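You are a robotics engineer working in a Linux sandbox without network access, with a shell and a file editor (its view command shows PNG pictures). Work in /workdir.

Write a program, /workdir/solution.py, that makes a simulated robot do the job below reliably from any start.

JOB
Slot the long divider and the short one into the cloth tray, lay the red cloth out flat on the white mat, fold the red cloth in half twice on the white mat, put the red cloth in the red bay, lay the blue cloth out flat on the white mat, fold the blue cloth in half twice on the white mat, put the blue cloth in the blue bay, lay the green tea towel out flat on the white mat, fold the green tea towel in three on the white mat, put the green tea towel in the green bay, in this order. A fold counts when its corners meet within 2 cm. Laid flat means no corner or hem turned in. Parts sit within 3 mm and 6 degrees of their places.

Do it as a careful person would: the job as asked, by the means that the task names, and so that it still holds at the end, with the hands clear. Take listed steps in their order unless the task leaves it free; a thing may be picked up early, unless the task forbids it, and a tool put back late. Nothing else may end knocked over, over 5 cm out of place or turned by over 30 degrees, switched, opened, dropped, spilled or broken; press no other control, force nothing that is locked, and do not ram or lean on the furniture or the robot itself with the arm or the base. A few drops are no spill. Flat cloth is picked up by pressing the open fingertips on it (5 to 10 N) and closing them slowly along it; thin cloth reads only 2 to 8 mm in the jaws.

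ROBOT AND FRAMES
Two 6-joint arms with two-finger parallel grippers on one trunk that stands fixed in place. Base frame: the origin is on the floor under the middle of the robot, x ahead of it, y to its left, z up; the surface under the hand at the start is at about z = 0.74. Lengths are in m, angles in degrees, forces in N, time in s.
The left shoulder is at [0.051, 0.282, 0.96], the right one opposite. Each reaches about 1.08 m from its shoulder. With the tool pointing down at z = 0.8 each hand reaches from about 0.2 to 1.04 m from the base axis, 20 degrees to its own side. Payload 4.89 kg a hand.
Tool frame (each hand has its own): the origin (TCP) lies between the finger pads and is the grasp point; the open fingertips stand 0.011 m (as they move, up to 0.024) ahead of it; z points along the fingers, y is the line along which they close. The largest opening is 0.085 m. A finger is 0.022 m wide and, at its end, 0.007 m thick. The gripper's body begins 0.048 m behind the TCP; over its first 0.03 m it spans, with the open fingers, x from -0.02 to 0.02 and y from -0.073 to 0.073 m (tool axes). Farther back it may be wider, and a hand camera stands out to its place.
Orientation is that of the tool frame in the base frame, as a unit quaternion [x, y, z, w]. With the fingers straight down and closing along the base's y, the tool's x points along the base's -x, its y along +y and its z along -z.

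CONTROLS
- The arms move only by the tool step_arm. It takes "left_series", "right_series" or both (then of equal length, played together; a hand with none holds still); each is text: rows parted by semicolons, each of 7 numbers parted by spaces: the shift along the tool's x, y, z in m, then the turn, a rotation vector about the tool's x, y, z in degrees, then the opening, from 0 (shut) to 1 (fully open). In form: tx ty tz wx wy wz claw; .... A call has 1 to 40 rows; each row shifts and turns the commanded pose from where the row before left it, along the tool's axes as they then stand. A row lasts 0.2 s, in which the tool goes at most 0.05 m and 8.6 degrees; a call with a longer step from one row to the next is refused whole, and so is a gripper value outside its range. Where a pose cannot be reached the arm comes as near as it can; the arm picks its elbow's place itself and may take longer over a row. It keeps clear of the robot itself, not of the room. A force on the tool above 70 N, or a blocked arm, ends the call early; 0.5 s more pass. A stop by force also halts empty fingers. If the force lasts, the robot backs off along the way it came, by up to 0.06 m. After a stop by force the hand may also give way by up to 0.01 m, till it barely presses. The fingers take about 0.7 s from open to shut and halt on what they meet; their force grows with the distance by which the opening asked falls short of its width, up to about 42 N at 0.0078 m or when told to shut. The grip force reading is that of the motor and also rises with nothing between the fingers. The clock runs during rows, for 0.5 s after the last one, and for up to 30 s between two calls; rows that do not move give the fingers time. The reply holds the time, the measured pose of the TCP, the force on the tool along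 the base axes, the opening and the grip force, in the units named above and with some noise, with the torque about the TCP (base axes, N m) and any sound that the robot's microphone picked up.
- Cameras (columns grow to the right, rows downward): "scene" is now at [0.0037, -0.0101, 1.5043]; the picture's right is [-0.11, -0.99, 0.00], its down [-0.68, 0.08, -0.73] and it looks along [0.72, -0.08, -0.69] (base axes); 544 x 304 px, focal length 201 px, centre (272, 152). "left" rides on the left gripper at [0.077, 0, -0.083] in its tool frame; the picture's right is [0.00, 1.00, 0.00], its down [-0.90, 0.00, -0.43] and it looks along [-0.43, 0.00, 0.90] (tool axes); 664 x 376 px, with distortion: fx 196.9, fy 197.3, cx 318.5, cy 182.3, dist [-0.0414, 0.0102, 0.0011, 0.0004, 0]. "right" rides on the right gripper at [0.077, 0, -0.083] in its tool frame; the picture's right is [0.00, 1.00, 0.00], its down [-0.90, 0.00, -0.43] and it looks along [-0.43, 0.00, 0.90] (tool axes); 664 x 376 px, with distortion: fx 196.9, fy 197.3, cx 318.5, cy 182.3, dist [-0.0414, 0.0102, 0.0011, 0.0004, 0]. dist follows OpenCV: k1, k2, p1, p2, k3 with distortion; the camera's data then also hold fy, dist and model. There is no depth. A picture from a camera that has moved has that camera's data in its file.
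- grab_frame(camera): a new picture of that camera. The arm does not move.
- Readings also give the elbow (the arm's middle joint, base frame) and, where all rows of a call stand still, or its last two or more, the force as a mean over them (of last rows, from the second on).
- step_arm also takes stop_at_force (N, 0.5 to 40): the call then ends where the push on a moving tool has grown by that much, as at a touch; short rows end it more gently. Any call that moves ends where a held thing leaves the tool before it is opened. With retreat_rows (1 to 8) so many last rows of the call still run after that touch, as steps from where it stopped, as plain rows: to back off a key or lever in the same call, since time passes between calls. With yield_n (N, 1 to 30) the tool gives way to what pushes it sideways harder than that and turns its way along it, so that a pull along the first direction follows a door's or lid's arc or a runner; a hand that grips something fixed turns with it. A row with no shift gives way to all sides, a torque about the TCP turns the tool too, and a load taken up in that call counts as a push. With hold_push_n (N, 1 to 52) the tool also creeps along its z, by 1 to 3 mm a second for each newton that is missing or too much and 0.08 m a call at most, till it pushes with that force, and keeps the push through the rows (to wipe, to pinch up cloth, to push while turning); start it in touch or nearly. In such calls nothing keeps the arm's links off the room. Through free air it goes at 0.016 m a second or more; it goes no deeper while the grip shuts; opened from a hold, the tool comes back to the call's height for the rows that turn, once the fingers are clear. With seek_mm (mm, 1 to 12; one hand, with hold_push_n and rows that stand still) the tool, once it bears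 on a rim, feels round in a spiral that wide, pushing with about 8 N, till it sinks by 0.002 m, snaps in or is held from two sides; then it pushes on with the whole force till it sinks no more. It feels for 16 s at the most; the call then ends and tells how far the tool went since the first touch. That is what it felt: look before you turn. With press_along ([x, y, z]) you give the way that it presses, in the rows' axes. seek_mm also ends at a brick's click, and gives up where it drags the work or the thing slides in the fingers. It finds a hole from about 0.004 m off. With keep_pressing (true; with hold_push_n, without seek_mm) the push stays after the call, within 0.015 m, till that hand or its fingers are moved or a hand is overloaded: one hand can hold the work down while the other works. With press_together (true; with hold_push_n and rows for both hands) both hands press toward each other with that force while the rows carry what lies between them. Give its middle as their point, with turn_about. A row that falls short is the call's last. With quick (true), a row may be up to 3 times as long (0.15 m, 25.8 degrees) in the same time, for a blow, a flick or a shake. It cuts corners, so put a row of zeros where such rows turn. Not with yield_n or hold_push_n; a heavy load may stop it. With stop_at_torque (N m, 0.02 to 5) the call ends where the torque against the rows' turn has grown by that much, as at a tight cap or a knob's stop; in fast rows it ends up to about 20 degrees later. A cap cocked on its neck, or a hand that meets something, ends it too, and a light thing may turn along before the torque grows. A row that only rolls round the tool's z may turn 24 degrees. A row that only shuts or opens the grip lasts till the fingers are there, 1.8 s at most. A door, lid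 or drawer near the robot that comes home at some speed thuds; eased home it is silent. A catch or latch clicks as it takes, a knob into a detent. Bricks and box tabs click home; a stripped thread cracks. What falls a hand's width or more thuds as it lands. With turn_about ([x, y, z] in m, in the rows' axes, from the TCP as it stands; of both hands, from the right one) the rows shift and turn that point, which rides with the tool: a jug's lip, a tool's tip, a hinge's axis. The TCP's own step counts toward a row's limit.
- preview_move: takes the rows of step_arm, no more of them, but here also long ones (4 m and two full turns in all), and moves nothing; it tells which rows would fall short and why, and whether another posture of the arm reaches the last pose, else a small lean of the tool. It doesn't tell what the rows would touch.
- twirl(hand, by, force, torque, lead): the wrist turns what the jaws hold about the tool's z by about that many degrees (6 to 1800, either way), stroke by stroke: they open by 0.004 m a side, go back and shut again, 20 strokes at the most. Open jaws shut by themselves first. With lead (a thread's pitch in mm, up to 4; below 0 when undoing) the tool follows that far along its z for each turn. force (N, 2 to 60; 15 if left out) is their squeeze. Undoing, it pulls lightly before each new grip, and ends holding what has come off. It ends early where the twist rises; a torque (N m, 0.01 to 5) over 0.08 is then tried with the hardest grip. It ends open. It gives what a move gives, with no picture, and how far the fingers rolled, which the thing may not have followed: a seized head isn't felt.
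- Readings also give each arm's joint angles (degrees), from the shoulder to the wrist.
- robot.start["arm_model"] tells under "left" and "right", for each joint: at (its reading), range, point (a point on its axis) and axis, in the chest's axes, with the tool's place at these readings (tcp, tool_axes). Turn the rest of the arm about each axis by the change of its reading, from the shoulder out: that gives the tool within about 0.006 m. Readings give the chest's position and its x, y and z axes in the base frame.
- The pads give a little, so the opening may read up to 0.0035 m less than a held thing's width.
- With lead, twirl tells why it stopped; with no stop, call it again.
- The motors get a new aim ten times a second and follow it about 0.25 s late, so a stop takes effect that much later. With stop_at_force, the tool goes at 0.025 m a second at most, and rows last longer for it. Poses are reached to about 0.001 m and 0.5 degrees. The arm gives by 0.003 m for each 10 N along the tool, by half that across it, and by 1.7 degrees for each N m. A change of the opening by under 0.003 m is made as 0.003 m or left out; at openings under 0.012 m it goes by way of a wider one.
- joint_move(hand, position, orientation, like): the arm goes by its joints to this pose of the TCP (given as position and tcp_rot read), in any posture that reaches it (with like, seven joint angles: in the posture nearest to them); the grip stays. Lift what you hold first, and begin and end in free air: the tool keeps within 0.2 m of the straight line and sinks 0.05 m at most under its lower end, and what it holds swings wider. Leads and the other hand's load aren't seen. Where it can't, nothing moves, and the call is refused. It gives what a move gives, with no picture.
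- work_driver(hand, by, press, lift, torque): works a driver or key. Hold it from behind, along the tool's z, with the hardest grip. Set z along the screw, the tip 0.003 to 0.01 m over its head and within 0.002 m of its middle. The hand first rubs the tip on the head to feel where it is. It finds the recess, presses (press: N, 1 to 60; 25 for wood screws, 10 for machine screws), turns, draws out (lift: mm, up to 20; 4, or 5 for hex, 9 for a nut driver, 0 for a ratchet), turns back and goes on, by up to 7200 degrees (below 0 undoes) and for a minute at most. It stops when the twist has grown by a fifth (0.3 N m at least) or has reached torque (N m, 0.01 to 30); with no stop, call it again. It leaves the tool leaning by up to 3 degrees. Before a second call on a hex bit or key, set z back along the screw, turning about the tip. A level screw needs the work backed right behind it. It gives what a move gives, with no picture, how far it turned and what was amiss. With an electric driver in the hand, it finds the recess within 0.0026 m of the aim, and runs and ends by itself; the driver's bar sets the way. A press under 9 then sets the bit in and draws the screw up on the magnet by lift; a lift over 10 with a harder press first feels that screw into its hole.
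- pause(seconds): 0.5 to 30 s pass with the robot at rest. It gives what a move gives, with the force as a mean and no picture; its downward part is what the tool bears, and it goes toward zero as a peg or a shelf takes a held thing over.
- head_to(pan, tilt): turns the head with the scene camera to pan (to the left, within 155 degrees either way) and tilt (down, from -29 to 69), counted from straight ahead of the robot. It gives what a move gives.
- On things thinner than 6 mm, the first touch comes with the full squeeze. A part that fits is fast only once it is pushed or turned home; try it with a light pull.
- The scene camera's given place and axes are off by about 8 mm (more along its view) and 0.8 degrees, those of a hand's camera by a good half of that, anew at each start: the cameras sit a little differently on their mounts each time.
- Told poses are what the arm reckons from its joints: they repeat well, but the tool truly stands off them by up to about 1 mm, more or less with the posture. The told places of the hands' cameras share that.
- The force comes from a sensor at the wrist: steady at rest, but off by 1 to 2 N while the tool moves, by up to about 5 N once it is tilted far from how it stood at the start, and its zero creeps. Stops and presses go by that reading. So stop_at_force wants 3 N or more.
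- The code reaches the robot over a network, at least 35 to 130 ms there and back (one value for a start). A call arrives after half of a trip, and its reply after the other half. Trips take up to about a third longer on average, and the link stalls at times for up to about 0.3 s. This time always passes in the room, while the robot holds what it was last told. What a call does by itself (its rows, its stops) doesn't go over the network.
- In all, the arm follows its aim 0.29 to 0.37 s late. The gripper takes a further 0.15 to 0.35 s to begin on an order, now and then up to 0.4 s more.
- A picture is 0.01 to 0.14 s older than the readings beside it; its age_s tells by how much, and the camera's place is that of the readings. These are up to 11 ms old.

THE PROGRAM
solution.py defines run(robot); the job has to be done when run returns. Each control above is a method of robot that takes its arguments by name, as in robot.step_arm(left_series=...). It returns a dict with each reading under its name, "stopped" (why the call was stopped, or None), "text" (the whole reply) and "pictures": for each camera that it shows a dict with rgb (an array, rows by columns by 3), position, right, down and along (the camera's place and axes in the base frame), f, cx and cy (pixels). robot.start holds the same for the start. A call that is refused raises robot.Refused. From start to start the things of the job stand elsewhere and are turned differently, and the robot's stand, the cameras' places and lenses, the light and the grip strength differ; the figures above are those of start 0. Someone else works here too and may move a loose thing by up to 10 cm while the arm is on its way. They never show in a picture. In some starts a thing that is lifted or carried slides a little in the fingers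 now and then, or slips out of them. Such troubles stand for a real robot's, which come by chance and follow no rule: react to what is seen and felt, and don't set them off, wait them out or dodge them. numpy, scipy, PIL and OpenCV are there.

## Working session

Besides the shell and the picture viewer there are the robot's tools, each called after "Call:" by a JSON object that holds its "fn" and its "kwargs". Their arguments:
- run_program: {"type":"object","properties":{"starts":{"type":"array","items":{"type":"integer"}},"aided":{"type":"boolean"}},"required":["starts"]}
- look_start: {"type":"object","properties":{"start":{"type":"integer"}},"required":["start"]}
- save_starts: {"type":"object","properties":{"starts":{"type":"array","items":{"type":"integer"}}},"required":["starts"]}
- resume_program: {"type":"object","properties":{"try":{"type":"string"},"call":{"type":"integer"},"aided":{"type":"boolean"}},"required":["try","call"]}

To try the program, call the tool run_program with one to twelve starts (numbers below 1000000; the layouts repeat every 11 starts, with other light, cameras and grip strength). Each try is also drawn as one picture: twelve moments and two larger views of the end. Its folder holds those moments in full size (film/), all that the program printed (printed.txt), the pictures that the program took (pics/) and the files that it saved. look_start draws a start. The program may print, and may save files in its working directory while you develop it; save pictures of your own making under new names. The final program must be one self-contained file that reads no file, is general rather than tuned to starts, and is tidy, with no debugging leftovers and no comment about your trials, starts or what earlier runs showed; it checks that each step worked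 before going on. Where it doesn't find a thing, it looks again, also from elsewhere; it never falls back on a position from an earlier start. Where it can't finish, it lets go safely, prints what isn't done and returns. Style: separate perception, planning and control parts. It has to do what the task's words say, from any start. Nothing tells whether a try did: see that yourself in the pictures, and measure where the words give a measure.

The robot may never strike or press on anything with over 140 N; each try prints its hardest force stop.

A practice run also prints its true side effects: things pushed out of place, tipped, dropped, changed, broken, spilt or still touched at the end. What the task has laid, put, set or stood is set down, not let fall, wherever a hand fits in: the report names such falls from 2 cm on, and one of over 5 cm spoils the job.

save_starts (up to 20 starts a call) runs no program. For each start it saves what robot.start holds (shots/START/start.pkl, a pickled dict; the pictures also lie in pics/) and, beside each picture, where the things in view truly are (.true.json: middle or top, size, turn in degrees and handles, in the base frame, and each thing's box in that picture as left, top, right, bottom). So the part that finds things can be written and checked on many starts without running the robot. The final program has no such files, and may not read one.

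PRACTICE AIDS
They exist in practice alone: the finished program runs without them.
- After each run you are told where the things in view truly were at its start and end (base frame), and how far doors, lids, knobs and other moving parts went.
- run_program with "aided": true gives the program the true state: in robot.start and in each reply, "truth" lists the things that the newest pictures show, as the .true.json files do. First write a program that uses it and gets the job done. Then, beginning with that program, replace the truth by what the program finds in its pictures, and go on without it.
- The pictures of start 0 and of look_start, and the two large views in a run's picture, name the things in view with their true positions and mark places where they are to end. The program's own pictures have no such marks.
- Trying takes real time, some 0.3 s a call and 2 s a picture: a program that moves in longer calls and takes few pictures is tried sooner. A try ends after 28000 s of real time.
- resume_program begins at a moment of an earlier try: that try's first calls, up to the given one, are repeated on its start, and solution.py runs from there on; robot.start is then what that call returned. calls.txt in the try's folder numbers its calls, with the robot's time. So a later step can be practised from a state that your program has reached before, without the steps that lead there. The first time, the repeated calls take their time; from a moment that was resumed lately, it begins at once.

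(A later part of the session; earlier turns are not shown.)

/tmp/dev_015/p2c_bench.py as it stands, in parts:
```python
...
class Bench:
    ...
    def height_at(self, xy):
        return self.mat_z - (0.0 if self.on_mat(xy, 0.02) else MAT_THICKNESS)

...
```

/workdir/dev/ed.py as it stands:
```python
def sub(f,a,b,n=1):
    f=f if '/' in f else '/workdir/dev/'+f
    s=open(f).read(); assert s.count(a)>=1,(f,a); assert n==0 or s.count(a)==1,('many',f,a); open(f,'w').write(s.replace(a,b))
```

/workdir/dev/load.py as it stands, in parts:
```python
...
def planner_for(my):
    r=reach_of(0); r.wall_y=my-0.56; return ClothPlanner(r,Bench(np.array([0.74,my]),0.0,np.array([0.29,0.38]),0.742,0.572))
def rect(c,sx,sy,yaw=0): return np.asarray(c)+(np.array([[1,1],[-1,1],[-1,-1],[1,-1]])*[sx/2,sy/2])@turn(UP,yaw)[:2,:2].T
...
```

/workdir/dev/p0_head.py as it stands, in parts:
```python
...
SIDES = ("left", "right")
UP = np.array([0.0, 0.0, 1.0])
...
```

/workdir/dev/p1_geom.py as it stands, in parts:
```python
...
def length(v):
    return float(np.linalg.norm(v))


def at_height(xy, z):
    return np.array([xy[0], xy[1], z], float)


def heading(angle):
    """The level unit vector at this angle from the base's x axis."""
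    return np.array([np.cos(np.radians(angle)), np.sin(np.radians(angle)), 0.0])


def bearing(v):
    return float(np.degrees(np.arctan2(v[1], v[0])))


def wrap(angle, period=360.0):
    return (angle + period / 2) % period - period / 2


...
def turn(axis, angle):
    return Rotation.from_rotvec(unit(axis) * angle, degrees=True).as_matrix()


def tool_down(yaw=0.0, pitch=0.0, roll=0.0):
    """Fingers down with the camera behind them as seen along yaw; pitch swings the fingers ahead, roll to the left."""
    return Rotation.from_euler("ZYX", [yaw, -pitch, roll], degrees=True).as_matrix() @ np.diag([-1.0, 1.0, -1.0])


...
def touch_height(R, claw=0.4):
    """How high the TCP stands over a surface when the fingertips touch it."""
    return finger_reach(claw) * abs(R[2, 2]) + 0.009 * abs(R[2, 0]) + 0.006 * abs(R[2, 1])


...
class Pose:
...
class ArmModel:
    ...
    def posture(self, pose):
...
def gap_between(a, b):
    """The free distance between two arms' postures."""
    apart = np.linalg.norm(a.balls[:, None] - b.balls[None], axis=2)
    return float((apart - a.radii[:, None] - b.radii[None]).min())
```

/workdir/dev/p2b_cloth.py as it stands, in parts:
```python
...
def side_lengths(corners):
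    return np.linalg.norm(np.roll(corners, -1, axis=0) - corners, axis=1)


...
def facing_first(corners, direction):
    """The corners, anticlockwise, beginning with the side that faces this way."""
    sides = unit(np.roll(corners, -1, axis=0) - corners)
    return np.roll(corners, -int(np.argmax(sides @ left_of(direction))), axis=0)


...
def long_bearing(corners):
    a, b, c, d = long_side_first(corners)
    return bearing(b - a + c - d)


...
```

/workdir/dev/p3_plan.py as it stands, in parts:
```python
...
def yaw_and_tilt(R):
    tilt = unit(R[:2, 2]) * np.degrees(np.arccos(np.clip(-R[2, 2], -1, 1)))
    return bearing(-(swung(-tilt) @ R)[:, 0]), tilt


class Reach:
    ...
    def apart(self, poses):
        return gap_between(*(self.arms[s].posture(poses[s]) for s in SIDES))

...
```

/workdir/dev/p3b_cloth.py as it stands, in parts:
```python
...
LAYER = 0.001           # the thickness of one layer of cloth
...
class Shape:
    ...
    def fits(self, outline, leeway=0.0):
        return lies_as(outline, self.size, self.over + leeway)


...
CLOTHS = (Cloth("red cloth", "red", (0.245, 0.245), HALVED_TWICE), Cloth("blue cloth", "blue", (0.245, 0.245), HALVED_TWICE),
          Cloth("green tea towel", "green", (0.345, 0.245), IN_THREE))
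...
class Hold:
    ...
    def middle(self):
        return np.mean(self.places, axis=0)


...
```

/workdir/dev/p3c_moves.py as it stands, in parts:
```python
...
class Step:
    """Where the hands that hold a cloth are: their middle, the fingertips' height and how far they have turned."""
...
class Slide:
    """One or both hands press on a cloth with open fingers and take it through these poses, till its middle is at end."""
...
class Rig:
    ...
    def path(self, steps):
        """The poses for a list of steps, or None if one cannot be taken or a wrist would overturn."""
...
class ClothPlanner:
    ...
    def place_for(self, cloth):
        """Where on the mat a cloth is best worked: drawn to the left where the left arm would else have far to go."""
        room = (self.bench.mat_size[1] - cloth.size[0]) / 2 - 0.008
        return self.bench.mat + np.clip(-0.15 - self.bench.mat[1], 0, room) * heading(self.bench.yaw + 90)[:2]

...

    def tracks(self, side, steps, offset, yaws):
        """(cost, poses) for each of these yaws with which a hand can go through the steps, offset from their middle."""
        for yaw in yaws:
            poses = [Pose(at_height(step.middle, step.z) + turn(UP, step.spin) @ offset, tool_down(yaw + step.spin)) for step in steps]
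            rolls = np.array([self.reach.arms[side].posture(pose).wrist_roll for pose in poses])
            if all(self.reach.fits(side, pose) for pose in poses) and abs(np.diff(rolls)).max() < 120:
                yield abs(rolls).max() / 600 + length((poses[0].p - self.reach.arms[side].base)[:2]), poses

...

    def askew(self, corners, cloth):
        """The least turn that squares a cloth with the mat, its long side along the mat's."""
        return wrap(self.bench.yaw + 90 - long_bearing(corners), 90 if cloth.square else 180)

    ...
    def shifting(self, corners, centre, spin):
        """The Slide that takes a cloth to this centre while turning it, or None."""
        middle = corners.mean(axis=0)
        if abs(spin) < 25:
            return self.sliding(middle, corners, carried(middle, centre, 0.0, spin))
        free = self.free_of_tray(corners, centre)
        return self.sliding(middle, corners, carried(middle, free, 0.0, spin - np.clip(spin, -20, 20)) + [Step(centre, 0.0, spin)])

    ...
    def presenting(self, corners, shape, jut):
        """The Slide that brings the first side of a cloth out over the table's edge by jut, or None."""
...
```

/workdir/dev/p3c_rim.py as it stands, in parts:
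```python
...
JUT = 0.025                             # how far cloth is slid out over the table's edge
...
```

```bash
cd /workdir; cat > /tmp/e2.py <<'EOF'
exec(open('/workdir/dev/ed.py').read())
s=open('/workdir/dev/p3c_moves.py').read()
a=s.index('    def tracks(self'); b=s.index('    def askew(self')
s=s[:a]+'''    def tracks(self, side, steps, offset, attitudes):
        """(cost, poses, postures) for each attitude in which a hand can go through the steps, offset from their middle."""
        for cost, R in attitudes:
            poses = [Pose(at_height(step.middle, step.z + touch_height(R, 1.0)) + turn(UP, step.spin) @ offset, turn(UP, step.spin) @ R)
                     for step in steps]
            if all(self.reach.fits(side, pose) for pose in poses):
                postures = [self.reach.arms[side].posture(pose) for pose in poses]
                rolls = np.array([posture.wrist_roll for posture in postures])
                if abs(np.diff(rolls)).max() < 120:
                    yield cost + abs(rolls).max() / 600 + length((poses[0].p - self.reach.arms[side].base)[:2]), poses, postures

    def sliding(self, place, corners, steps, layers=1, along=None):
        """The Slide from a place through the steps, or None. The fingers open along the cloth or this bearing;
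        a long cloth takes a hand on each half."""
        sizes, z = side_lengths(corners), self.bench.height_at(place) + LAYER * (layers - 1)
        steps = [Step(step.middle, z, step.spin) for step in [Step(place, z)] + steps]
        either = along is None and np.ptp(sizes) < 0.05
        along = long_bearing(corners) if along is None else along
        if sizes.max() < 0.29:
            attitudes = [(0.0, tool_down(along + yaw)) for yaw in ((90, -90, 0, 180) if either else (90, -90))]
            options = [(cost, {side: poses}) for side in SIDES for cost, poses, _ in self.tracks(side, steps, 0 * UP, attitudes)]
        else:
            attitudes = [((wrap(yaw, 180) / 100) ** 2 + (pitch / 35) ** 2, tool_down(along + yaw, pitch))
                         for yaw in range(0, 360, 30) for pitch in (0, 15, -15, 30, -30)]
            options = [(left[0] + right[0], {"left": left[1], "right": right[1]})
                       for offset in np.outer((0.1, -0.1), heading(along))
                       for left, right in itertools.product(self.tracks("left", steps, offset, attitudes),
                                                            self.tracks("right", steps, -offset, attitudes))
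                       if all(gap_between(*both) > 0.025 for both in zip(left[2][::-1], right[2][::-1]))]
        if not options:
            return None
        _, tracks = min(options, key=lambda option: option[0])
        return Slide([dict(zip(tracks, poses)) for poses in zip(*tracks.values())], steps[-1].middle)

'''+s[b:]
open('/workdir/dev/p3c_moves.py','w').write(s)
EOF
python /tmp/e2.py; cat > /tmp/t41.py <<'EOF'
exec(open('/workdir/dev/load.py').read())
import time
def d(P,s):
    if not s: return 'NONE'
    out=[]
    for side in s.path[0]:
        p=s.path[0][side]; y,t=yaw_and_tilt(p.R); out.append(f"{side[0]} y{y:.0f} t{length(t):.0f}@{bearing(t):.0f}")
    return ' '.join(out)+f" gap {min(P.reach.apart(q) for q in s.path):.3f}"
for my in (-0.03,-0.08,-0.18,-0.28,-0.38):
    P=planner_for(my); G=CLOTHS[2]; g=P.place_for(G); print('my',my)
    for f in (180,90,-90):
        for dd,a in (([0,0],0),([.015,-.015],4),([-.01,.01],-5)):
            t=time.time(); s=P.presenting(facing_first(rect(g+dd,.245,.345,a),heading(f)),G.flat,JUT); print('  ',f,a,d(P,s),round(time.time()-t,1))
    for dd,a in (([0,0],3),([0,0],-3),([.02,0],20),([0,0],-20)):
        q=rect(g+dd,.345,.245,a); print('   back',a,d(P,P.shifting(q,g,P.askew(q,G))))
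EOF
python /tmp/t41.py
```

```text
my -0.03
   180 0 l y-90 t0@0 r y90 t0@0 gap 0.096 0.3
   180 4 l y-86 t0@0 r y94 t0@0 gap 0.096 0.2
   180 -5 l y-95 t0@0 r y85 t0@0 gap 0.096 0.3
   90 0 l y-90 t15@-90 r y-90 t0@0 gap 0.064 0.3
   90 4 l y-86 t15@-86 r y-86 t0@0 gap 0.064 0.3
   90 -5 l y-95 t15@-95 r y-95 t0@0 gap 0.064 0.3
   -90 0 l y90 t0@0 r y90 t15@90 gap 0.062 0.3
   -90 4 l y94 t0@0 r y94 t15@94 gap 0.062 0.3
   -90 -5 l y85 t0@0 r y85 t15@85 gap 0.062 0.3
   back 3 l y3 t0@0 r y3 t15@3 gap 0.067
   back -3 l y-3 t15@-3 r y-3 t0@0 gap 0.064
   back 20 l y20 t0@0 r y20 t0@0 gap 0.030
   back -20 l y-20 t0@0 r y-20 t15@160 gap 0.072
my -0.08
   180 0 l y-90 t0@0 r y90 t0@0 gap 0.096 0.2
   180 4 l y-86 t0@0 r y94 t0@0 gap 0.096 0.2
   180 -5 l y-95 t0@0 r y85 t0@0 gap 0.096 0.2
   90 0 l y-90 t0@0 r y-90 t15@90 gap 0.064 0.3
   90 4 l y-86 t0@0 r y-86 t15@94 gap 0.064 0.3
   90 -5 l y-95 t0@0 r y-95 t15@85 gap 0.064 0.3
   -90 0 l y90 t0@0 r y90 t15@90 gap 0.065 0.3
   -90 4 l y94 t0@0 r y94 t15@94 gap 0.065 0.2
   -90 -5 l y85 t0@0 r y85 t15@85 gap 0.065 0.3
   back 3 l y-27 t15@-27 r y3 t15@3 gap 0.030
   back -3 l y-3 t0@0 r y-3 t15@177 gap 0.064
   back 20 l y20 t15@20 r y20 t15@20 gap 0.035
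   back -20 l y-20 t0@0 r y-20 t15@160 gap 0.072
my -0.18
   180 0 l y-90 t0@0 r y90 t0@0 gap 0.096 0.2
   180 4 l y-86 t0@0 r y-86 t0@0 gap 0.043 0.2
   180 -5 l y-95 t0@0 r y85 t0@0 gap 0.096 0.2
   90 0 l y-90 t0@0 r y-90 t15@90 gap 0.061 0.3
   90 4 l y-86 t0@0 r y-86 t15@94 gap 0.061 0.3
   90 -5 l y-95 t0@0 r y-95 t15@85 gap 0.061 0.3
   -90 0 l y60 t15@60 r y90 t15@90 gap 0.032 0.2
   -90 4 l y64 t15@64 r y94 t15@94 gap 0.032 0.2
   -90 -5 l y55 t15@55 r y85 t15@85 gap 0.032 0.2
   back 3 l y-27 t15@-27 r y3 t15@3 gap 0.038
   back -3 l y-3 t0@0 r y-3 t15@177 gap 0.061
   back 20 l y-10 t15@-10 r y20 t0@0 gap 0.027
   back -20 l y-20 t0@0 r y-20 t15@160 gap 0.071
my -0.28
   180 0 l y-90 t0@0 r y-90 t0@0 gap 0.043 0.1
   180 4 l y-86 t0@0 r y-86 t0@0 gap 0.043 0.1
   180 -5 l y-95 t0@0 r y-95 t0@0 gap 0.043 0.1
   90 0 l y-90 t0@0 r y-90 t15@90 gap 0.059 0.2
   90 4 l y-86 t0@0 r y-86 t15@94 gap 0.059 0.2
   90 -5 l y-95 t0@0 r y-95 t15@85 gap 0.059 0.2
   -90 0 l y30 t30@30 r y90 t15@90 gap 0.072 0.2
   -90 4 l y34 t30@34 r y94 t15@94 gap 0.065 0.2
   -90 -5 l y25 t30@25 r y85 t0@0 gap 0.029 0.2
   back 3 NONE
   back -3 l y-3 t0@0 r y-3 t15@177 gap 0.059
   back 20 NONE
   back -20 l y-20 t0@0 r y-20 t15@160 gap 0.065
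my -0.38
   180 0 l y-60 t15@-60 r y-90 t0@0 gap 0.072 0.1
   180 4 l y-86 t30@-86 r y-86 t0@0 gap 0.099 0.1
   180 -5 l y-65 t15@-65 r y-95 t0@0 gap 0.072 0.1
   90 0 l y-90 t30@-90 r y-90 t0@0 gap 0.088 0.2
   90 4 l y-86 t30@-86 r y-86 t0@0 gap 0.088 0.2
   90 -5 l y-95 t30@-95 r y-95 t0@0 gap 0.088 0.2
   -90 0 NONE 0.1
   -90 4 NONE 0.1
   -90 -5 NONE 0.2
   back 3 NONE
   back -3 l y-3 t30@-3 r y-3 t0@0 gap 0.085
   back 20 NONE
   back -20 l y-20 t30@-20 r y-20 t0@0 gap 0.099
```

```bash
cd /workdir; python /tmp/t13.py 2>&1 | grep -v "^  f[12]\|^  over \[" 
```

```text
my -0.03
  sq turns [True, True, True]
  over towel ['l:15/0→105/-0 r:25/-0→110/0', 'l:15/1→110/-0 r:25/1→110/-0', 'l:20/-1→105/0 r:20/-1→110/0']
   ['r:10/0→60/0', 'r:10/-15→60/-15']
  towel turn [True, True, True, True, True, True, True, True] back [True, True, True, True]
  t1 [0.719 0.012] ['l:15/-0→125/0 r:20/15→125/15', 'l:20/-12→124/-17 r:15/3→120/-1', 'l:20/-3→120/1 r:20/12→124/17']
  t2 [0.662 0.012] ['l:15/0→125/-0 r:20/15→125/15', 'l:20/-12→124/-17 r:15/3→120/-1', 'l:20/-3→120/1 r:20/12→124/17']
  bay [0.664 0.012] r:10/0→90/-30 6.4 s
my -0.08
  sq turns [True, True, True]
  over towel ['l:10/0→105/-0 r:20/-15→110/-15', 'l:10/1→105/-0 r:20/-14→110/-15', 'l:20/-16→105/-15 r:20/-16→110/-15']
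   ['r:10/0→60/0', 'r:10/-15→60/-15']
  towel turn [True, True, True, True, True, True, True, True] back [True, True, True, True]
  t1 [ 0.719 -0.038] ['l:20/-15→125/-15 r:20/-0→125/0', 'l:10/3→120/-1 r:20/3→120/-1', 'l:20/-18→121/-13 r:15/-3→125/2']
  t2 [ 0.662 -0.038] ['l:20/-15→125/-15 r:20/0→125/-0', 'l:15/-12→124/-17 r:20/3→120/-1', 'l:20/-18→121/-13 r:15/-3→125/2']
  bay [ 0.664 -0.038] r:10/0→90/-30 6.2 s
my -0.18
  sq turns [True, True, True]
  over towel ['l:15/-30→110/-30 r:20/-30→115/-30', 'l:10/-14→105/-15 r:20/-29→109/-30', 'l:10/-16→100/-15 r:15/-31→116/-29']
   ['r:10/0→60/0', 'r:10/-15→60/-15']
  towel turn [True, True, True, True, True, True, True, True] back [True, True, True, True]
  t1 [ 0.719 -0.138] ['l:10/-15→120/-15 r:20/-15→125/-15', 'l:10/-12→119/-16 r:25/-12→124/-17', 'l:15/-33→121/-28 r:15/-18→126/-13']
  t2 [ 0.662 -0.138] ['l:10/-15→120/-15 r:20/-15→125/-15', 'l:10/-12→119/-16 r:25/-12→124/-17', 'l:15/-33→121/-28 r:15/-18→126/-13']
  bay [ 0.664 -0.138] r:10/-15→107/-29 5.5 s
my -0.28
  sq turns [True, True, True]
  over towel ['l:10/-45→110/-45 r:20/-45→120/-45', 'l:10/-44→114/-45 r:25/-44→119/-46', 'l:10/-46→106/-45 r:20/-46→121/-44']
   ['r:10/-15→60/-15', 'r:10/-15→60/-15']
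  towel turn [True, True, True, True, True, True, True, True] back [False, True, False, True]
  t1 [ 0.719 -0.238] ['l:10/-30→120/-30 r:20/-30→125/-30', 'l:10/-27→124/-32 r:24/-27→124/-32', 'l:10/-33→112/-29 r:21/-33→126/-28']
   NO SLIDE 0 Shape(size=(0.245, 0.23), layers=1, over=0.014, lopsided=True)
Traceback (most recent call last):
  File "/tmp/t13.py", line 30, in <module>
    q=pres(P,rect(q.mean(0)+[.057,0],.23,.245),0,G.folds[0].shape); print('  t2',q.mean(0),[desc(E.folding_over(tw(q,a),.005)) for a in (0,3,-3)])
                                                                                 ^^^^^^
AttributeError: 'NoneType' object has no attribute 'mean'
```

```bash
cd /workdir; cat dev/devlib.py dev/x21.py dev/xv.py dev/xc.py dev/dbg.py; cat dev/p2d_parts.py | sed -n 1,253p
```

```text
import os
CL={c.colour:c for c in CLOTHS}
CUR=[CLOTHS[0]]; VAR={}; CAP=[1e9]
RNG=np.random.default_rng(int.from_bytes(os.urandom(4),'little'))
def pick(*a): return a[int(RNG.integers(len(a)))]
class TimeUp(Exception): pass
def around(cls,name,before=None,after=None):
    f=getattr(cls,name)
    def g(self,*a,**k):
        if before: before(self,*a,**k)
        r=f(self,*a,**k)
        if after: after(self,r,*a,**k)
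        return r
    setattr(cls,name,g)
def resumed(robot,src,waiting=None):
    import glob
    H=Hands(robot); _H[0]=H; st=robot.start
    reach=Reach({h:ArmModel(st['arm_model'][h],np.array(st['chest position'])) for h in SIDES})
    for s in SIDES: H.mount[s]=Pose(*pickle.load(open(sorted(glob.glob(f'/workdir/runs/{src}/g*_{s}.pkl'))[-1],'rb'))['mount'])
    my=[-.08,-.13,-.18,-.08,-.03,-.08,-.28,-.08,-.03,-.38,-.08][int(src.split('start')[1])%11]
    reach.wall_y=my-0.56; bench=Bench(np.array([0.74,my]),0.0,np.array([0.29,0.38]),0.742,0.572); M=Mover(H,reach)
    W=ClothHandler(H,M,bench,Tray(M,bench))
    if waiting: W.waiting=[CL[c] for c in waiting]
    return W
_SEEN=[None,None]
def picture(W,o,text,marks=(),lines=(),half=0.22):
    g=Grid(o.centre,half,0.001); pic=W.pictures[-1]; im=pic.sample(pic.rgb,g.points(0.745)); im=(255*(np.clip(im,0,255)/255)**0.75).astype(np.uint8)[...,::-1].copy()
    P=lambda q:tuple(int(v) for v in g.to_pixels(q)); t=truth(CUR[0].name)
    cv2.polylines(im,[g.to_pixels(o.points).astype(np.int32)],True,(0,255,255),1)
    if t:
        for q in t['own_corners']: cv2.circle(im,P(q),3,(0,255,0),-1)
    for q in marks: cv2.circle(im,P(q),9,(255,200,0),2)
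    for a,b in lines: cv2.arrowedLine(im,P(a),P(b),(255,255,255),2,tipLength=0.15)
    text=f"{_N[0]} {t['lies_open'] if t else ''}/{CUR[0].openness(o):.2f} {text}"
    cv2.putText(im,text,(3,im.shape[0]-8),0,0.75,(0,0,0),4); cv2.putText(im,text,(3,im.shape[0]-8),0,0.75,(255,255,255),2)
    cv2.imwrite(f'd{_N[0]:04d}.png',im)
def mm(v): return np.round(np.asarray(v)*1000).astype(int).tolist()
def gaps():
    t=truth(CUR[0].name)
    if not t: return ''
    c=np.array(t['own_corners']); return f"true {mm(side_lengths(c))} z {mm(c[:,2]-0.742)} top {mm(t['top_z']-0.742)}"
def _found(W,o,cloth,layers=1):
    _SEEN[:]=[W,o]; CUR[0]=cloth; t=truth(cloth.name); ev('view',colour=cloth.colour,area=cloth.openness(o),points=o.points[::3])
    log('  VIEW',cloth.colour,t and t['lies_open'],f'{cloth.openness(o):.2f}','at',mm(o.centre-W.bench.mat),'box',mm(side_lengths(long_side_first(o.box()))[:2]),round(wrap(long_bearing(o.box()),180)),gaps(),f'T{time.time()-_T0:.0f}')
    picture(W,o,'')
    if layers>1 and cloth.square: corners_log(o,f'L{layers}')
    elif layers>1: towel_log(o,'L3')
    if time.time()-_T0>CAP[0]: raise TimeUp
around(ClothHandler,'find',after=_found)
_tp=[0]
def sspin(s):
    ps=[next(iter(q.values())) for q in s.path]; return sum(wrap(bearing(b.R[:,0])-bearing(a.R[:,0])) for a,b in zip(ps,ps[1:]))
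def _planned(S,step,o,others):
    W=_SEEN[0]; fl=find_flaws(o,S.cloth.size) if S.history[-1]>NEARLY_FLAT else []; ft=[(f.kind[0],round(bearing(f.outward)),mm(f.depth)) for f in fl]; dt=f'{time.process_time()-_tp[0]:.1f}s'
    if isinstance(step,Move):
        h=step.hold; sp=step.course.fall[-1].spin; dr=round(bearing(step.course.fall[-1].middle-step.course.fall[-2].middle)); flip=abs(wrap(bearing(h.outward)+sp-dr))>90
        pn={0.015:'',0.03:'top',0.028:'deep',0.026:''}[h.pinch.inset]
        text=f"{h.kind[0]}{pn} {h.promise:.2f} d{dr}{'F'*int(flip)} s{sp:.0f}"; picture(W,o,text,h.places)
        ev('plan',what='lift',kind=h.kind,places=h.places,pinch=pn,draw=dr,spin=sp,flip=flip,var=dict(VAR),flaws=ft,colour=S.cloth.colour)
        log('  PLAN lift',text,'cost',round(step.cost,2),'span',mm(step.rig.span),'pitch',[round(length(yaw_and_tilt(p.R)[1])) for p in step.rig.spots.values()],VAR,'stale',S.stale,ft,dt)
    elif isinstance(step,Comb):
        a=step.spots[step.sweeper].p; picture(W,o,'comb',[step.spots[other_side(step.sweeper)].p],[(a,a+step.stroke)])
        ev('plan',what='comb',flaws=ft,dir=round(bearing(step.stroke)),colour=S.cloth.colour); log('  PLAN comb',round(bearing(step.stroke)),ft,dt)
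    elif isinstance(step,Slide):
        ps=[next(iter(q.values())) for q in step.path]; spin=sspin(step)
        what='overhang' if min(p.p[0] for p in ps[1:])<min(ps[-1].p[0],ps[0].p[0])-0.03 else 'shift'
        picture(W,o,f'{what} {spin:.0f}',[p.p for p in step.path[0].values()]); ev('plan',what=what,flaws=ft,spin=spin,colour=S.cloth.colour); log('  PLAN',what,round(spin),ft,dt)
    elif isinstance(step,Turnover):
        picture(W,o,'over',[o.centre+0.1*step.facing]); ev('plan',what='over',flaws=ft,facing=step.facing,colour=S.cloth.colour); log('  PLAN over',round(bearing(step.facing)),ft,dt)
    else: picture(W,o,'FLAT'); ev('flat',colour=S.cloth.colour); log('  FLAT',S.cloth.colour,len(S.history),ft)
around(Spreading,'next_step',lambda *a:_tp.__setitem__(0,time.process_time()),_planned)
def _pinched(K,ok,move,pin=None):
    ev('pinch',ok=ok,kind=move.hold.kind); log('    pinch',move.hold.kind,{s[0]:round(K.hands.opening(s)*1000,1) for s in move.rig.spots},'' if ok else 'MISSED')
around(ClothHands,'pinch',after=_pinched)
around(ClothHands,'stretch',after=lambda K,rig,move,widest:log('    stretch',mm([move.rig.span,rig.span,widest.span]),{s[0]:round(K.hands.opening(s)*1000,1) for s in SIDES}))
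around(ClothHands,'follow',after=lambda K,r,path,speed:(r and K.holding(path[0])) or log('    LOST',{s[0]:round(K.hands.opening(s)*1000,1) for s in path[0]}))
def _course(tag):
    def f(K,move,pin=None):
        W,o=_SEEN; last=move.course.fall[-1]
        log('  PLAN',tag if not pin else 'part',move.hold.kind,list(move.rig.spots),'cost',round(move.cost,2),'pitch',[round(length(yaw_and_tilt(p.R)[1])) for p in move.rig.spots.values()],'end',last.middle,round(last.spin))
        ev('plan',what=tag if not pin else 'part',colour=CUR[0].colour)
        if tag=='fold' or pin: picture(W,o,tag if not pin else 'part',list(move.hold.places)+[p.p for p in (pin or {}).values()],[(move.hold.middle,last.middle)])
    return f
around(ClothHands,'part',_course('part'))
def corners_log(o,tag):
    t=truth(CUR[0].name)
    if not t or not o: return
    c=np.array(t['own_corners']); d=c[:,None]-c[None]; D2=np.linalg.norm(d[...,:2],axis=2); D3=np.linalg.norm(d,axis=2); q=o.box(); s=''
    for p in c:
        j=np.argmin(np.linalg.norm(q-p[:2],axis=1)); u=unit(q[(j+1)%4]-q[j]); v=unit(q[j-1]-q[j])
        if abs(u[0])<0.7: u,v=v,u
        s+=f' [{(p[:2]-q[j])@u*1000:.0f} {(p[:2]-q[j])@v*1000:.0f} z{1000*(p[2]-0.742):.0f}]'
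    m=D2<0.11; log('  RES',tag,CUR[0].colour,_N[0],'max2',mm(D2[m].max()),'max3',mm(D3[m].max()),s,'box',mm(side_lengths(long_side_first(q))[:2]))
def towel_log(o,tag):
    t=truth(CUR[0].name)
    if not t or not o: return
    c=np.array(t['own_corners']); q=long_side_first(o.box()); s=''
    for p in c:
        j=np.argmin(np.linalg.norm(q-p[:2],axis=1)); u=unit(q[(j+1)%4]-q[j]); v=unit(q[j-1]-q[j])
        if j%2==0: u,v=v,u
        s+=f' [{(p[:2]-q[j])@u*1000:.0f} {(p[:2]-q[j])@v*1000:.0f} z{1000*(p[2]-0.742):.0f}]'
    log('  RES',tag,'green',_N[0],'sides',mm(side_lengths(c[:,:2])),s,'box',mm(side_lengths(q)[:2]))
_HELD=[None]
def _holding(K,r,sides,layers=1):
    if _HELD[0]=='armed': _HELD[0]=[round(K.hands.opening(s)*1000,1) for s in sides]
around(ClothHands,'holding',after=_holding)
def _scoop(K,ok,move,layers):
    log('  SCOOP',layers,_HELD[0],'ok' if ok else 'MISSED'); ev('scoop',ok=ok,layers=layers,held=_HELD[0],colour=CUR[0].colour,rows=len(move.course))
def _scoop0(K,move,layers):
    _HELD[0]='armed'
    log('  PLAN edge',{s[0]:(round(float(np.degrees(np.arcsin(-p.R[2,2])))),round(bearing(p.R[:,2]))) for s,p in move.scoop[-1].items()},'end',{s[0]:(p.p,round(float(np.degrees(np.arccos(-p.R[2,2])))),round(bearing(p.R[:,2]))) for s,p in move.course[-1].items()})
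around(ClothHands,'scoop_and_lay',_scoop0,_scoop)
around(ClothHands,'slide',lambda K,s:log('  PLAN slide',list(s.path[0]),round(sspin(s)),mm(s.end)))
def _bay(W,o,cloth):
    ev('bay',colour=cloth.colour); b=W.tray.bay(cloth.colour); t=truth('cloth tray')
    if o: picture(W,o,'bay'); log('  BAY',cloth.colour,lies_in_bay(o,cloth,b),'at',mm(o.centre-b.p[:2]),'box',mm(side_lengths(long_side_first(o.box()))[:2]),round(wrap(long_bearing(o.box()),90)),f'area {o.area/np.prod(cloth.folded.size):.2f}',gaps(),'tray err',t and mm(W.tray.pose.p[:2]-t['centre'][:2]))
    else: log('  BAY none')
    (corners_log if cloth.square else towel_log)(o,'bay')
around(ClothHandler,'look_into_bay',after=_bay)
around(ClothHandler,'regroup',lambda W,s:log('  SETBACK',s))
around(ClothHandler,'put_away',after=lambda W,r,c:log('  DONE',c.colour,W.rounds,f'T{time.time()-_T0:.0f}'))
around(DividerHandler,'slot',after=lambda P,r,D:log('  DONE',D.name,truth(D.name) and (truth(D.name)['centre'],truth(D.name)['yaw']),f'T{time.time()-_T0:.0f}'))
DividerHandler.note=lambda self,tag,D,pose,*rest:tag in('setback','tray moved') and log('  DIV',tag,D.name,*rest)
_run0=run
def run(robot):
    try: _run0(robot)
    except Exception: log(traceback.format_exc())
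    log('real',time.time()-_T0)
SRC='031_start7'
def run(robot):
    W=resumed(robot,SRC); C=CL['red']; W.expected=W.bench.mat
    try:
        W.mover.rest('left'); W.tray.look(['red','blue','green'])
        W.turn_over(C,W.find(C),heading(180)); W.expected=W.bench.mat
        W.stow(C,W.fold(C,W.find(C)))
    except Exception: log(traceback.format_exc())
    log('real',time.time()-_T0)

# variants under test
def _order(S):
    if S.remedies==0 or not hasattr(S,'_o'): S._o=pick(0,0,1) if S.cloth.square else 0
    return [(S.turnover,S.overhang,S.turnover,S.comb),(S.overhang,S.turnover,S.turnover,S.comb)][S._o] if S.cloth.square else (S.turnover,S.overhang,S.comb,S.turnover)
Spreading.order=_order
CAP[0]=4300

# ---- development only ----
import time, pickle, traceback
np.set_printoptions(precision=3,suppress=True,linewidth=200)
_LOG=[None]; _N=[0]; _T0=time.time(); _H=[None]
def log(*a):
    if _LOG[0] is None: _LOG[0]=open('log.txt','w')
    print(*a,file=_LOG[0],flush=True)
_call0=Hands.call
_ARMS={}
def _gap(H):
    if not _ARMS: _ARMS.update({h:ArmModel(H.robot.start['arm_model'][h],np.array(H.robot.start['chest position'])) for h in SIDES})
    a,b=(_ARMS[h].posture(H.pose(h)) for h in SIDES); d=np.linalg.norm(a.balls[:,None]-b.balls[None],axis=2)-a.radii[:,None]-b.radii[None]
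    return f"GAP {d.min():.3f} {tuple(int(i) for i in np.unravel_index(d.argmin(),d.shape))}" if d.min()<0.04 else ''
_EV=[None]
def ev(name_,**k):
    if _EV[0] is None: _EV[0]=open('events.pkl','wb')
    pickle.dump(dict(k,ev=name_,n=_N[0],poses={h:(p.p,p.R) for h,p in _H[0].poses().items()},open={h:_H[0].opening(h) for h in SIDES},truth=_H[0].state.get('truth')),_EV[0]); _EV[0].flush()
def _call(self,control,**k):
    _H[0]=self
    t=time.time(); c=self.state['clock']; r=_call0(self,control,**k); _N[0]+=1
    s=self.state
    extra=[l for l in r['text'].split('\n') if not l.startswith(('clock','left_','right_','chest','head','left joints','right joints','taken','hardest','stops so'))]
    log(f"[{_N[0]}] {control} {k.get('camera','')} {time.time()-t:.0f}s t={s['clock']}",
        *[f"{h[0]}:{np.array(s[h+'_position'])} o={s[h+'_opening']} F={s[h+'_force']}" for h in SIDES if h+'_series' in k],' | '.join(extra)[:230],_gap(self))
    if control=='grab_frame':
        d=dict(r['pictures'][k['camera']]); rgb=d.pop('rgb')
        cv2.imwrite(f"g{_N[0]:04d}_{k['camera']}.png",rgb[...,::-1])
        m=self.mount.get(k['camera'])
        pickle.dump(dict(cam=d,truth=r.get('truth'),mount=None if m is None else (m.p,m.R),state={a:b for a,b in s.items() if a.startswith(SIDES)}),open(f"g{_N[0]:04d}_{k['camera']}.pkl",'wb'))
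    return r
Hands.call=_call
def truth(name):
    for t in _H[0].state.get('truth') or []:
        if t['name'].startswith(name) and 'bay' not in t['name'].replace(name,'') and 'gun' not in t['name']: return t
def show(name,tag=''):
    t=truth(name); ev(tag,colour=name)
    if t is None: return
    c=np.array(t['own_corners']); log('    *',tag,name,'open',t['lies_open'],c.tolist(),'sides',np.linalg.norm(c-np.roll(c,-1,0),axis=1),'top',t['top_z'])
    return c


# --- Tray and dividers ---------------------------------------------------------------

PLATE_HEIGHT, PLATE_THICKNESS = 0.05, 0.003
TRAY_FLOOR, TRAY_RIM, STAND_FLOOR = 0.004, 0.035, 0.006     # heights over the table
TRAY_HALF = 0.16            # from the tray's middle to its walls
LABEL_SIZE = (0.040, 0.110)
BAYS = {"red": (-0.0775, 0.08), "blue": (-0.0775, -0.08), "green": (0.0815, 0.0)}   # a label lies in each bay's middle


@dataclass
class Panel:
    """A flat rectangle of a thing, by its corners in the thing's own frame; its colour may also be "dark"."""
    corners: np.ndarray
    colour: str
    thickness: float = 0.0

    def points(self, along, across):
        """A raster on the panel; along and across run from -1 to 1 between its edges."""
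        a, b, _, d = self.corners
        return (b + d) / 2 + np.reshape(along, (1, -1, 1)) * (a - b) / 2 + np.reshape(across, (-1, 1, 1)) * (a - d) / 2


@dataclass
class Divider:
    """A plate whose x runs along it and whose z is up; seat is its place in the frame of the tray's floor."""
    name: str
    length: float
    seat: Pose

    @property
    def panel(self):
        signs = np.array([[1, 0, 1], [-1, 0, 1], [-1, 0, -1], [1, 0, -1]])
        return Panel(signs * [self.length / 2, 0, PLATE_HEIGHT / 2], "dark", PLATE_THICKNESS)


DIVIDERS = (Divider("long divider", 0.314, Pose(np.array([0.004, 0, 0.025]), turn(UP, 90))),
            Divider("short divider", 0.158, Pose(np.array([-0.0773, 0, 0.025]), np.eye(3))))


def label(colour):
    signs = np.array([[1, 1, 0], [-1, 1, 0], [-1, -1, 0], [1, -1, 0]])
    return Panel(at_height(BAYS[colour], 0) + signs * at_height(LABEL_SIZE, 0) / 2, colour)


def clear_of_fingers(picture):
    """The part of a hand's picture that its own open fingers leave free, whatever it shows."""
    rows, columns = np.indices(picture.rgb.shape[:2])
    aside, down = abs(columns - picture.centre[0]) / picture.focal[0], (rows - picture.centre[1]) / picture.focal[1]
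    return (down < 0.08) | ((down < 0.58) & ((aside < 0.18 + 0.5 * down) | (aside > 0.5 + 1.2 * down)))


def shade(picture):
    """How far each pixel is from black; a tint counts as brightness."""
    rgb = cv2.GaussianBlur(picture.rgb, (0, 0), 0.6)
    return np.where(clear_of_fingers(picture), 2.5 * rgb.max(axis=2) - 1.5 * rgb.min(axis=2) + 4, np.nan)


def face_shade(picture, panel, pose):
    face = picture.sample(shade(picture), pose @ panel.points(np.linspace(-0.8, 0.8, 25), np.linspace(-0.7, 0.7, 7)), np.nan)
    return np.nanpercentile(face, 40) if np.isfinite(face).any() else np.nan


def likeness(picture, panel, pose):
    """An image that is near 1 where the picture shows the panel's colour, less elsewhere and nan where it is hidden."""
    if panel.colour != "dark":
        return np.where(clear_of_fingers(picture), np.clip(colour_score(picture.rgb, panel.colour) / 3.5, 0, 1), np.nan)
    return 1.5 - 0.5 * shade(picture) / np.maximum(face_shade(picture, panel, pose), 34)


def sight_edge(picture, image, a, b, centre, search):
    """Rays to where the image falls off going outward over the edge from a to b, and how many places were in view."""
    along = unit(b - a)
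    spots = a + np.arange(0.007, length(b - a) - 0.006, 0.006)[:, None] * along
    outward = unit(np.cross(along, spots - picture.pose.p))
    outward *= np.sign(outward[0] @ (a - centre))
    step = length(centre - picture.pose.p) / picture.focal[0] / 3
    count = int(search / step) + 10
    points = spots[:, None] + outward[:, None] * (np.arange(-count, count + 1) * step)[None, :, None]
    profiles = np.mean([picture.sample(image, points + shift * along, np.nan) for shift in (-0.002, 0, 0.002)], axis=0)
    falls = -ndimage.gaussian_filter1d(profiles, 2.0, axis=1, order=1)
    found, shown = [], np.isfinite(profiles[:, count - 7:count + 8]).all(axis=1)
    for k in np.flatnonzero(shown):
        profile, fall = profiles[k], np.nan_to_num(falls[k])
        inside, outside = np.fmax(np.roll(profile, 6), np.roll(profile, 9)), np.roll(profile, -6)
        fits = (inside > 0.55) & (inside - outside > 0.14) & (fall > np.maximum(np.roll(fall, 1), 0)) & (fall >= np.roll(fall, -1))
        fits[:9] = fits[-9:] = False
        if fits.any():
            index = int(np.argmax(fits * fall / (1 + (np.arange(len(fall)) / count - 1) ** 2)))
            found.append(unit(spots[k] + outward[k] * (peak_near(fall, index) - count) * step - picture.pose.p))
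    return np.array(found), int(shown.sum())


def fit_pose(pictures, panels, pose, spread, searches=(0.012, 0.006, 0.003, 0.002)):
    """Moves a thing's pose until its panels' edges meet those in the pictures.

    spread tells how far it may shift along and turn about its own axes. Returns the pose and, for each edge,
    the share of its places in view that agree, which is nan where no picture shows it.
    """
    edges = [(panel, k) for panel in panels for k in range(4)]
    spread, x = np.r_[spread, 0.0005], np.zeros(7)       # the last number is how far blur swells the panels

    def moved(x):
        return pose @ small_pose(x * spread)

    def placed(edge, x):
        panel, k = edges[edge]
        corners = moved(x) @ panel.corners
        return corners[k], corners[(k + 1) % 4], corners.mean(axis=0), panel

    def misses(sighting, x):
        edge, eye, rays = sighting
        a, b, centre, panel = placed(edge, x)
        outward = unit(np.cross(b - a, rays))
        outward *= np.sign(outward[0] @ (a - centre))
        return outward @ (a - eye) + x[6] * spread[6] + panel.thickness / 2 * abs(outward @ unit(np.cross(b - a, centre - a)))

    for search in searches:
        sightings, shown = [], np.zeros(len(edges))
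        for picture, (number, panel) in itertools.product(pictures, enumerate(panels)):
            image = likeness(picture, panel, moved(x))
            for edge in range(4 * number, 4 * number + 4):
                rays, count = sight_edge(picture, image, *placed(edge, x)[:3], search + panel.thickness / 2)
                shown[edge] += count
                sightings += [(edge, picture.pose.p, rays)] * (len(rays) > 0)
        if not sightings:
            return pose, np.where(shown > 2, 0.0, np.nan)
        x = optimize.least_squares(lambda x: np.concatenate([misses(s, x) / (search / 4) for s in sightings] + [x]),
                                   x, loss="soft_l1", max_nfev=25).x
    agree = np.zeros(len(edges))
    for sighting in sightings:
        agree[sighting[0]] += (abs(misses(sighting, x)) < 0.9 * searches[-1]).sum()
    return moved(x), np.where(shown > 2, agree / np.maximum(shown, 1), np.nan)


def best_matches(layers, grid, shapes, yaws, count=1):
    """(place, yaw) of the best matches of a pattern on a grid; shapes gives its weights, a function of x and y, for each layer."""
    cells, found = Grid((0.0, 0.0), 60.5 * grid.cell, grid.cell).points(0.0)[..., :2] + grid.cell / 2, []
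    for yaw in yaws:
        x, y = np.moveaxis(cells @ turn(UP, yaw)[:2, :2], -1, 0)
        score = sum(cv2.filter2D(layer.astype(np.float32), -1, shape(x, y).astype(np.float32), borderType=cv2.BORDER_CONSTANT)
                    for layer, shape in zip(layers, shapes))
        for _ in range(count):
            _, top, _, pixel = cv2.minMaxLoc(score)
            found.append((top, grid.to_world(pixel), yaw))
            cv2.circle(score, pixel, int(0.015 / grid.cell), -1.0, -1)
    matches = []
    for _, place, yaw in sorted(found, key=lambda match: -match[0]):
        if all(length(place - other) > 0.015 or abs(wrap(yaw - was, 180)) > 12 for other, was in matches):
            matches.append((place, yaw))
    return matches[:count]


def evenly(mask):
    return mask / max(mask.sum(), 1)


def find_tray(pictures, near, colours):
    """The pose of the tray's floor from the labels of these colours, or None."""
    grid, z = Grid(near.p, 0.27, 0.003), TABLE_Z + TRAY_FLOOR
    layers = [np.clip(colour_map(pictures, colour, grid, z)[0], 0, 2) for colour in colours]

    def shape(middle):
        def weights(x, y):
            beyond = np.maximum(abs(x - middle[0]) - LABEL_SIZE[0] / 2, abs(y - middle[1]) - LABEL_SIZE[1] / 2)
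            return evenly(beyond < 0) - evenly((beyond > 0) & (beyond < 0.015))
        return weights

    (place, yaw), = best_matches(layers, grid, [shape(BAYS[c]) for c in colours], bearing(near.R[:, 0]) + np.arange(-30, 31, 3))
    pose, agree = fit_pose(pictures, [label(c) for c in colours], Pose(at_height(place, z), turn(UP, yaw)),
                           [0.01, 0.01, 0.001, 0, 0, 3], (0.005, 0.003, 0.002))
    return Pose(at_height(pose.p, z), turn(UP, bearing(pose.R[:, 0]))) if (agree > 0.6).sum() > 1.5 * len(colours) else None


def tray_is_at(picture, tray):
    """Whether the labels that a picture shows lie where this pose of the tray has them."""
    seen, agree = fit_pose([picture], [label(c) for c in BAYS], tray, [0.005, 0.005, 0, 0, 0, 2], (0.004, 0.002))
    return (agree > 0.6).sum() >= 4 and length(seen.p - tray.p) < 0.003 and seen.angle_to(tray) < 1.2


def divider_guesses(pictures, divider, near, half, lying):
    """Rough poses for a standing or a lying divider within half of a place."""
    grid, end = Grid(near, half + divider.length / 2, 0.003), divider.length / 2
    images = [np.clip((135 - shade(p)) / 55, 0, 1) for p in pictures]

    def dark_at(heights):
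        samples = np.array([p.sample(image, grid.points(TABLE_Z + z), np.nan) for p, image in zip(pictures, images) for z in heights])
        return np.nansum(samples, axis=0) / (np.isfinite(samples).sum(axis=0) + 0.2 * len(heights))

    def band(x, y, along, across):
        return evenly((abs(x) >= along[0]) & (abs(x) < along[1]) & (abs(y) >= across[0]) & (abs(y) < across[1]))

    def plate(width):
        return lambda x, y: band(x, y, (0, end), (0, width)) - 0.6 * band(x, y, (end + 0.004, end + 0.022), (0, width))

    if lying:
        layers = [dark_at((0.008,))] * 2
        shapes = [plate(0.02), lambda x, y: -0.8 * band(x, y, (0, end), (0.029, 0.045))]
    else:
        layers = [dark_at((0.024, 0.034, 0.044)), dark_at((0.062, 0.068))]
        shapes = [plate(0.003), lambda x, y: -0.7 * band(x, y, (0, end), (0, 0.003))]
    return [Pose(at_height(place, TABLE_Z + (0.008 if lying else 0.028)), turn(UP, yaw) @ turn([1, 0, 0], 90 * lying))
            for place, yaw in best_matches(layers, grid, shapes, np.arange(0, 180, 3), count=3)]


def find_divider(pictures, divider, near, half, lying):
    """The poses that fit a divider's edges, the best first, each with whether it is beyond doubt."""
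    fits = []
    for guess in divider_guesses(pictures, divider, near, half, lying):
        spread = [0.01, 0.01, 0.01, 12, 3, 5] if lying else [0.01, 0.01, 0.003, 0, 0, 3]
        pose, agree = fit_pose(pictures, [divider.panel], guess, spread, (0.012, 0.006, 0.003, 0.0025))
        top, foot, ends = np.nan_to_num([agree[0], agree[2], np.fmin(agree[1], agree[3])])
        if lying:       # the grey stand is of much the same size as a lying divider
            sure = ends > 0.25 and min(top, foot) > 0.45 and any(face_shade(p, divider.panel, pose) < 76 for p in pictures)
        else:
            sure = ends > 0.25 and top > 0.6 and abs(pose.p[2] - guess.p[2]) < 0.009
        fits.append((top + foot + np.nansum(agree[1::2]) + sure, pose, sure))
    return [(pose, sure) for score, pose, sure in sorted(fits, key=lambda fit: -fit[0]) if score > 0.6]


def ribs_down(pictures, divider, pose):
    """A lying divider's pose, turned so that the ribs at its middle, if it has any, are at its foot."""
    def unevenness(across):
        points = pose @ divider.panel.points(np.linspace(-0.1, 0.1, 33), across)
        return np.nansum([np.nan_to_num(p.sample(shade(p), points, np.nan).std(axis=1)) for p in pictures])

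    heights = np.linspace(0.35, 0.8, 6)
    return pose if unevenness(-heights) >= unevenness(heights) else pose @ Pose(np.zeros(3), turn([0, 1, 0], 180))


def shows_bare(pictures, places, divider, pose):
    """Whether the pictures show the bright table or mat at these places, apart from a divider that lies at this pose."""
    covered = (abs(pose.inverse() @ places)[:, ::2] < [divider.length / 2 + 0.006, PLATE_HEIGHT / 2 + 0.006]).all(axis=1)
    return (covered | (np.max([p.sample(p.rgb.min(axis=2), places[None])[0] for p in pictures], axis=0) > 112)).all()


def top_edge_shows(picture, divider, pose):
    """Whether a picture from close by shows a divider's dark edge where this pose has it."""
    line = pose @ divider.panel.points(np.linspace(-0.9, 0.9, 40), [0.9])
    levels = np.array([picture.sample(shade(picture), line + k * pose.R[:, 1], np.nan)[0] for k in np.arange(-6, 7) / 1000]).min(axis=0)
    return (levels > 135).sum() <= 0.35 * np.isfinite(levels).sum()


def stands_at(pictures, divider, pose):
    """Whether all of a divider's face shows darker at this pose than the tray's floor round about."""
    ratios = []
    for picture in pictures:
        face, beyond = (picture.sample(shade(picture), pose @ divider.panel.points(np.linspace(-0.8, 0.8, 30), across), np.nan)
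                        for across in (np.linspace(-0.5, 0.6, 5), np.r_[-3:-1.6:4j, 1.6:3:4j]))
        if np.isfinite(face).mean() > 0.5:
            ratios.append(np.nanpercentile(face, 80) / np.nanpercentile(beyond, 70))
    return bool(ratios) and min(ratios) < 0.72
```

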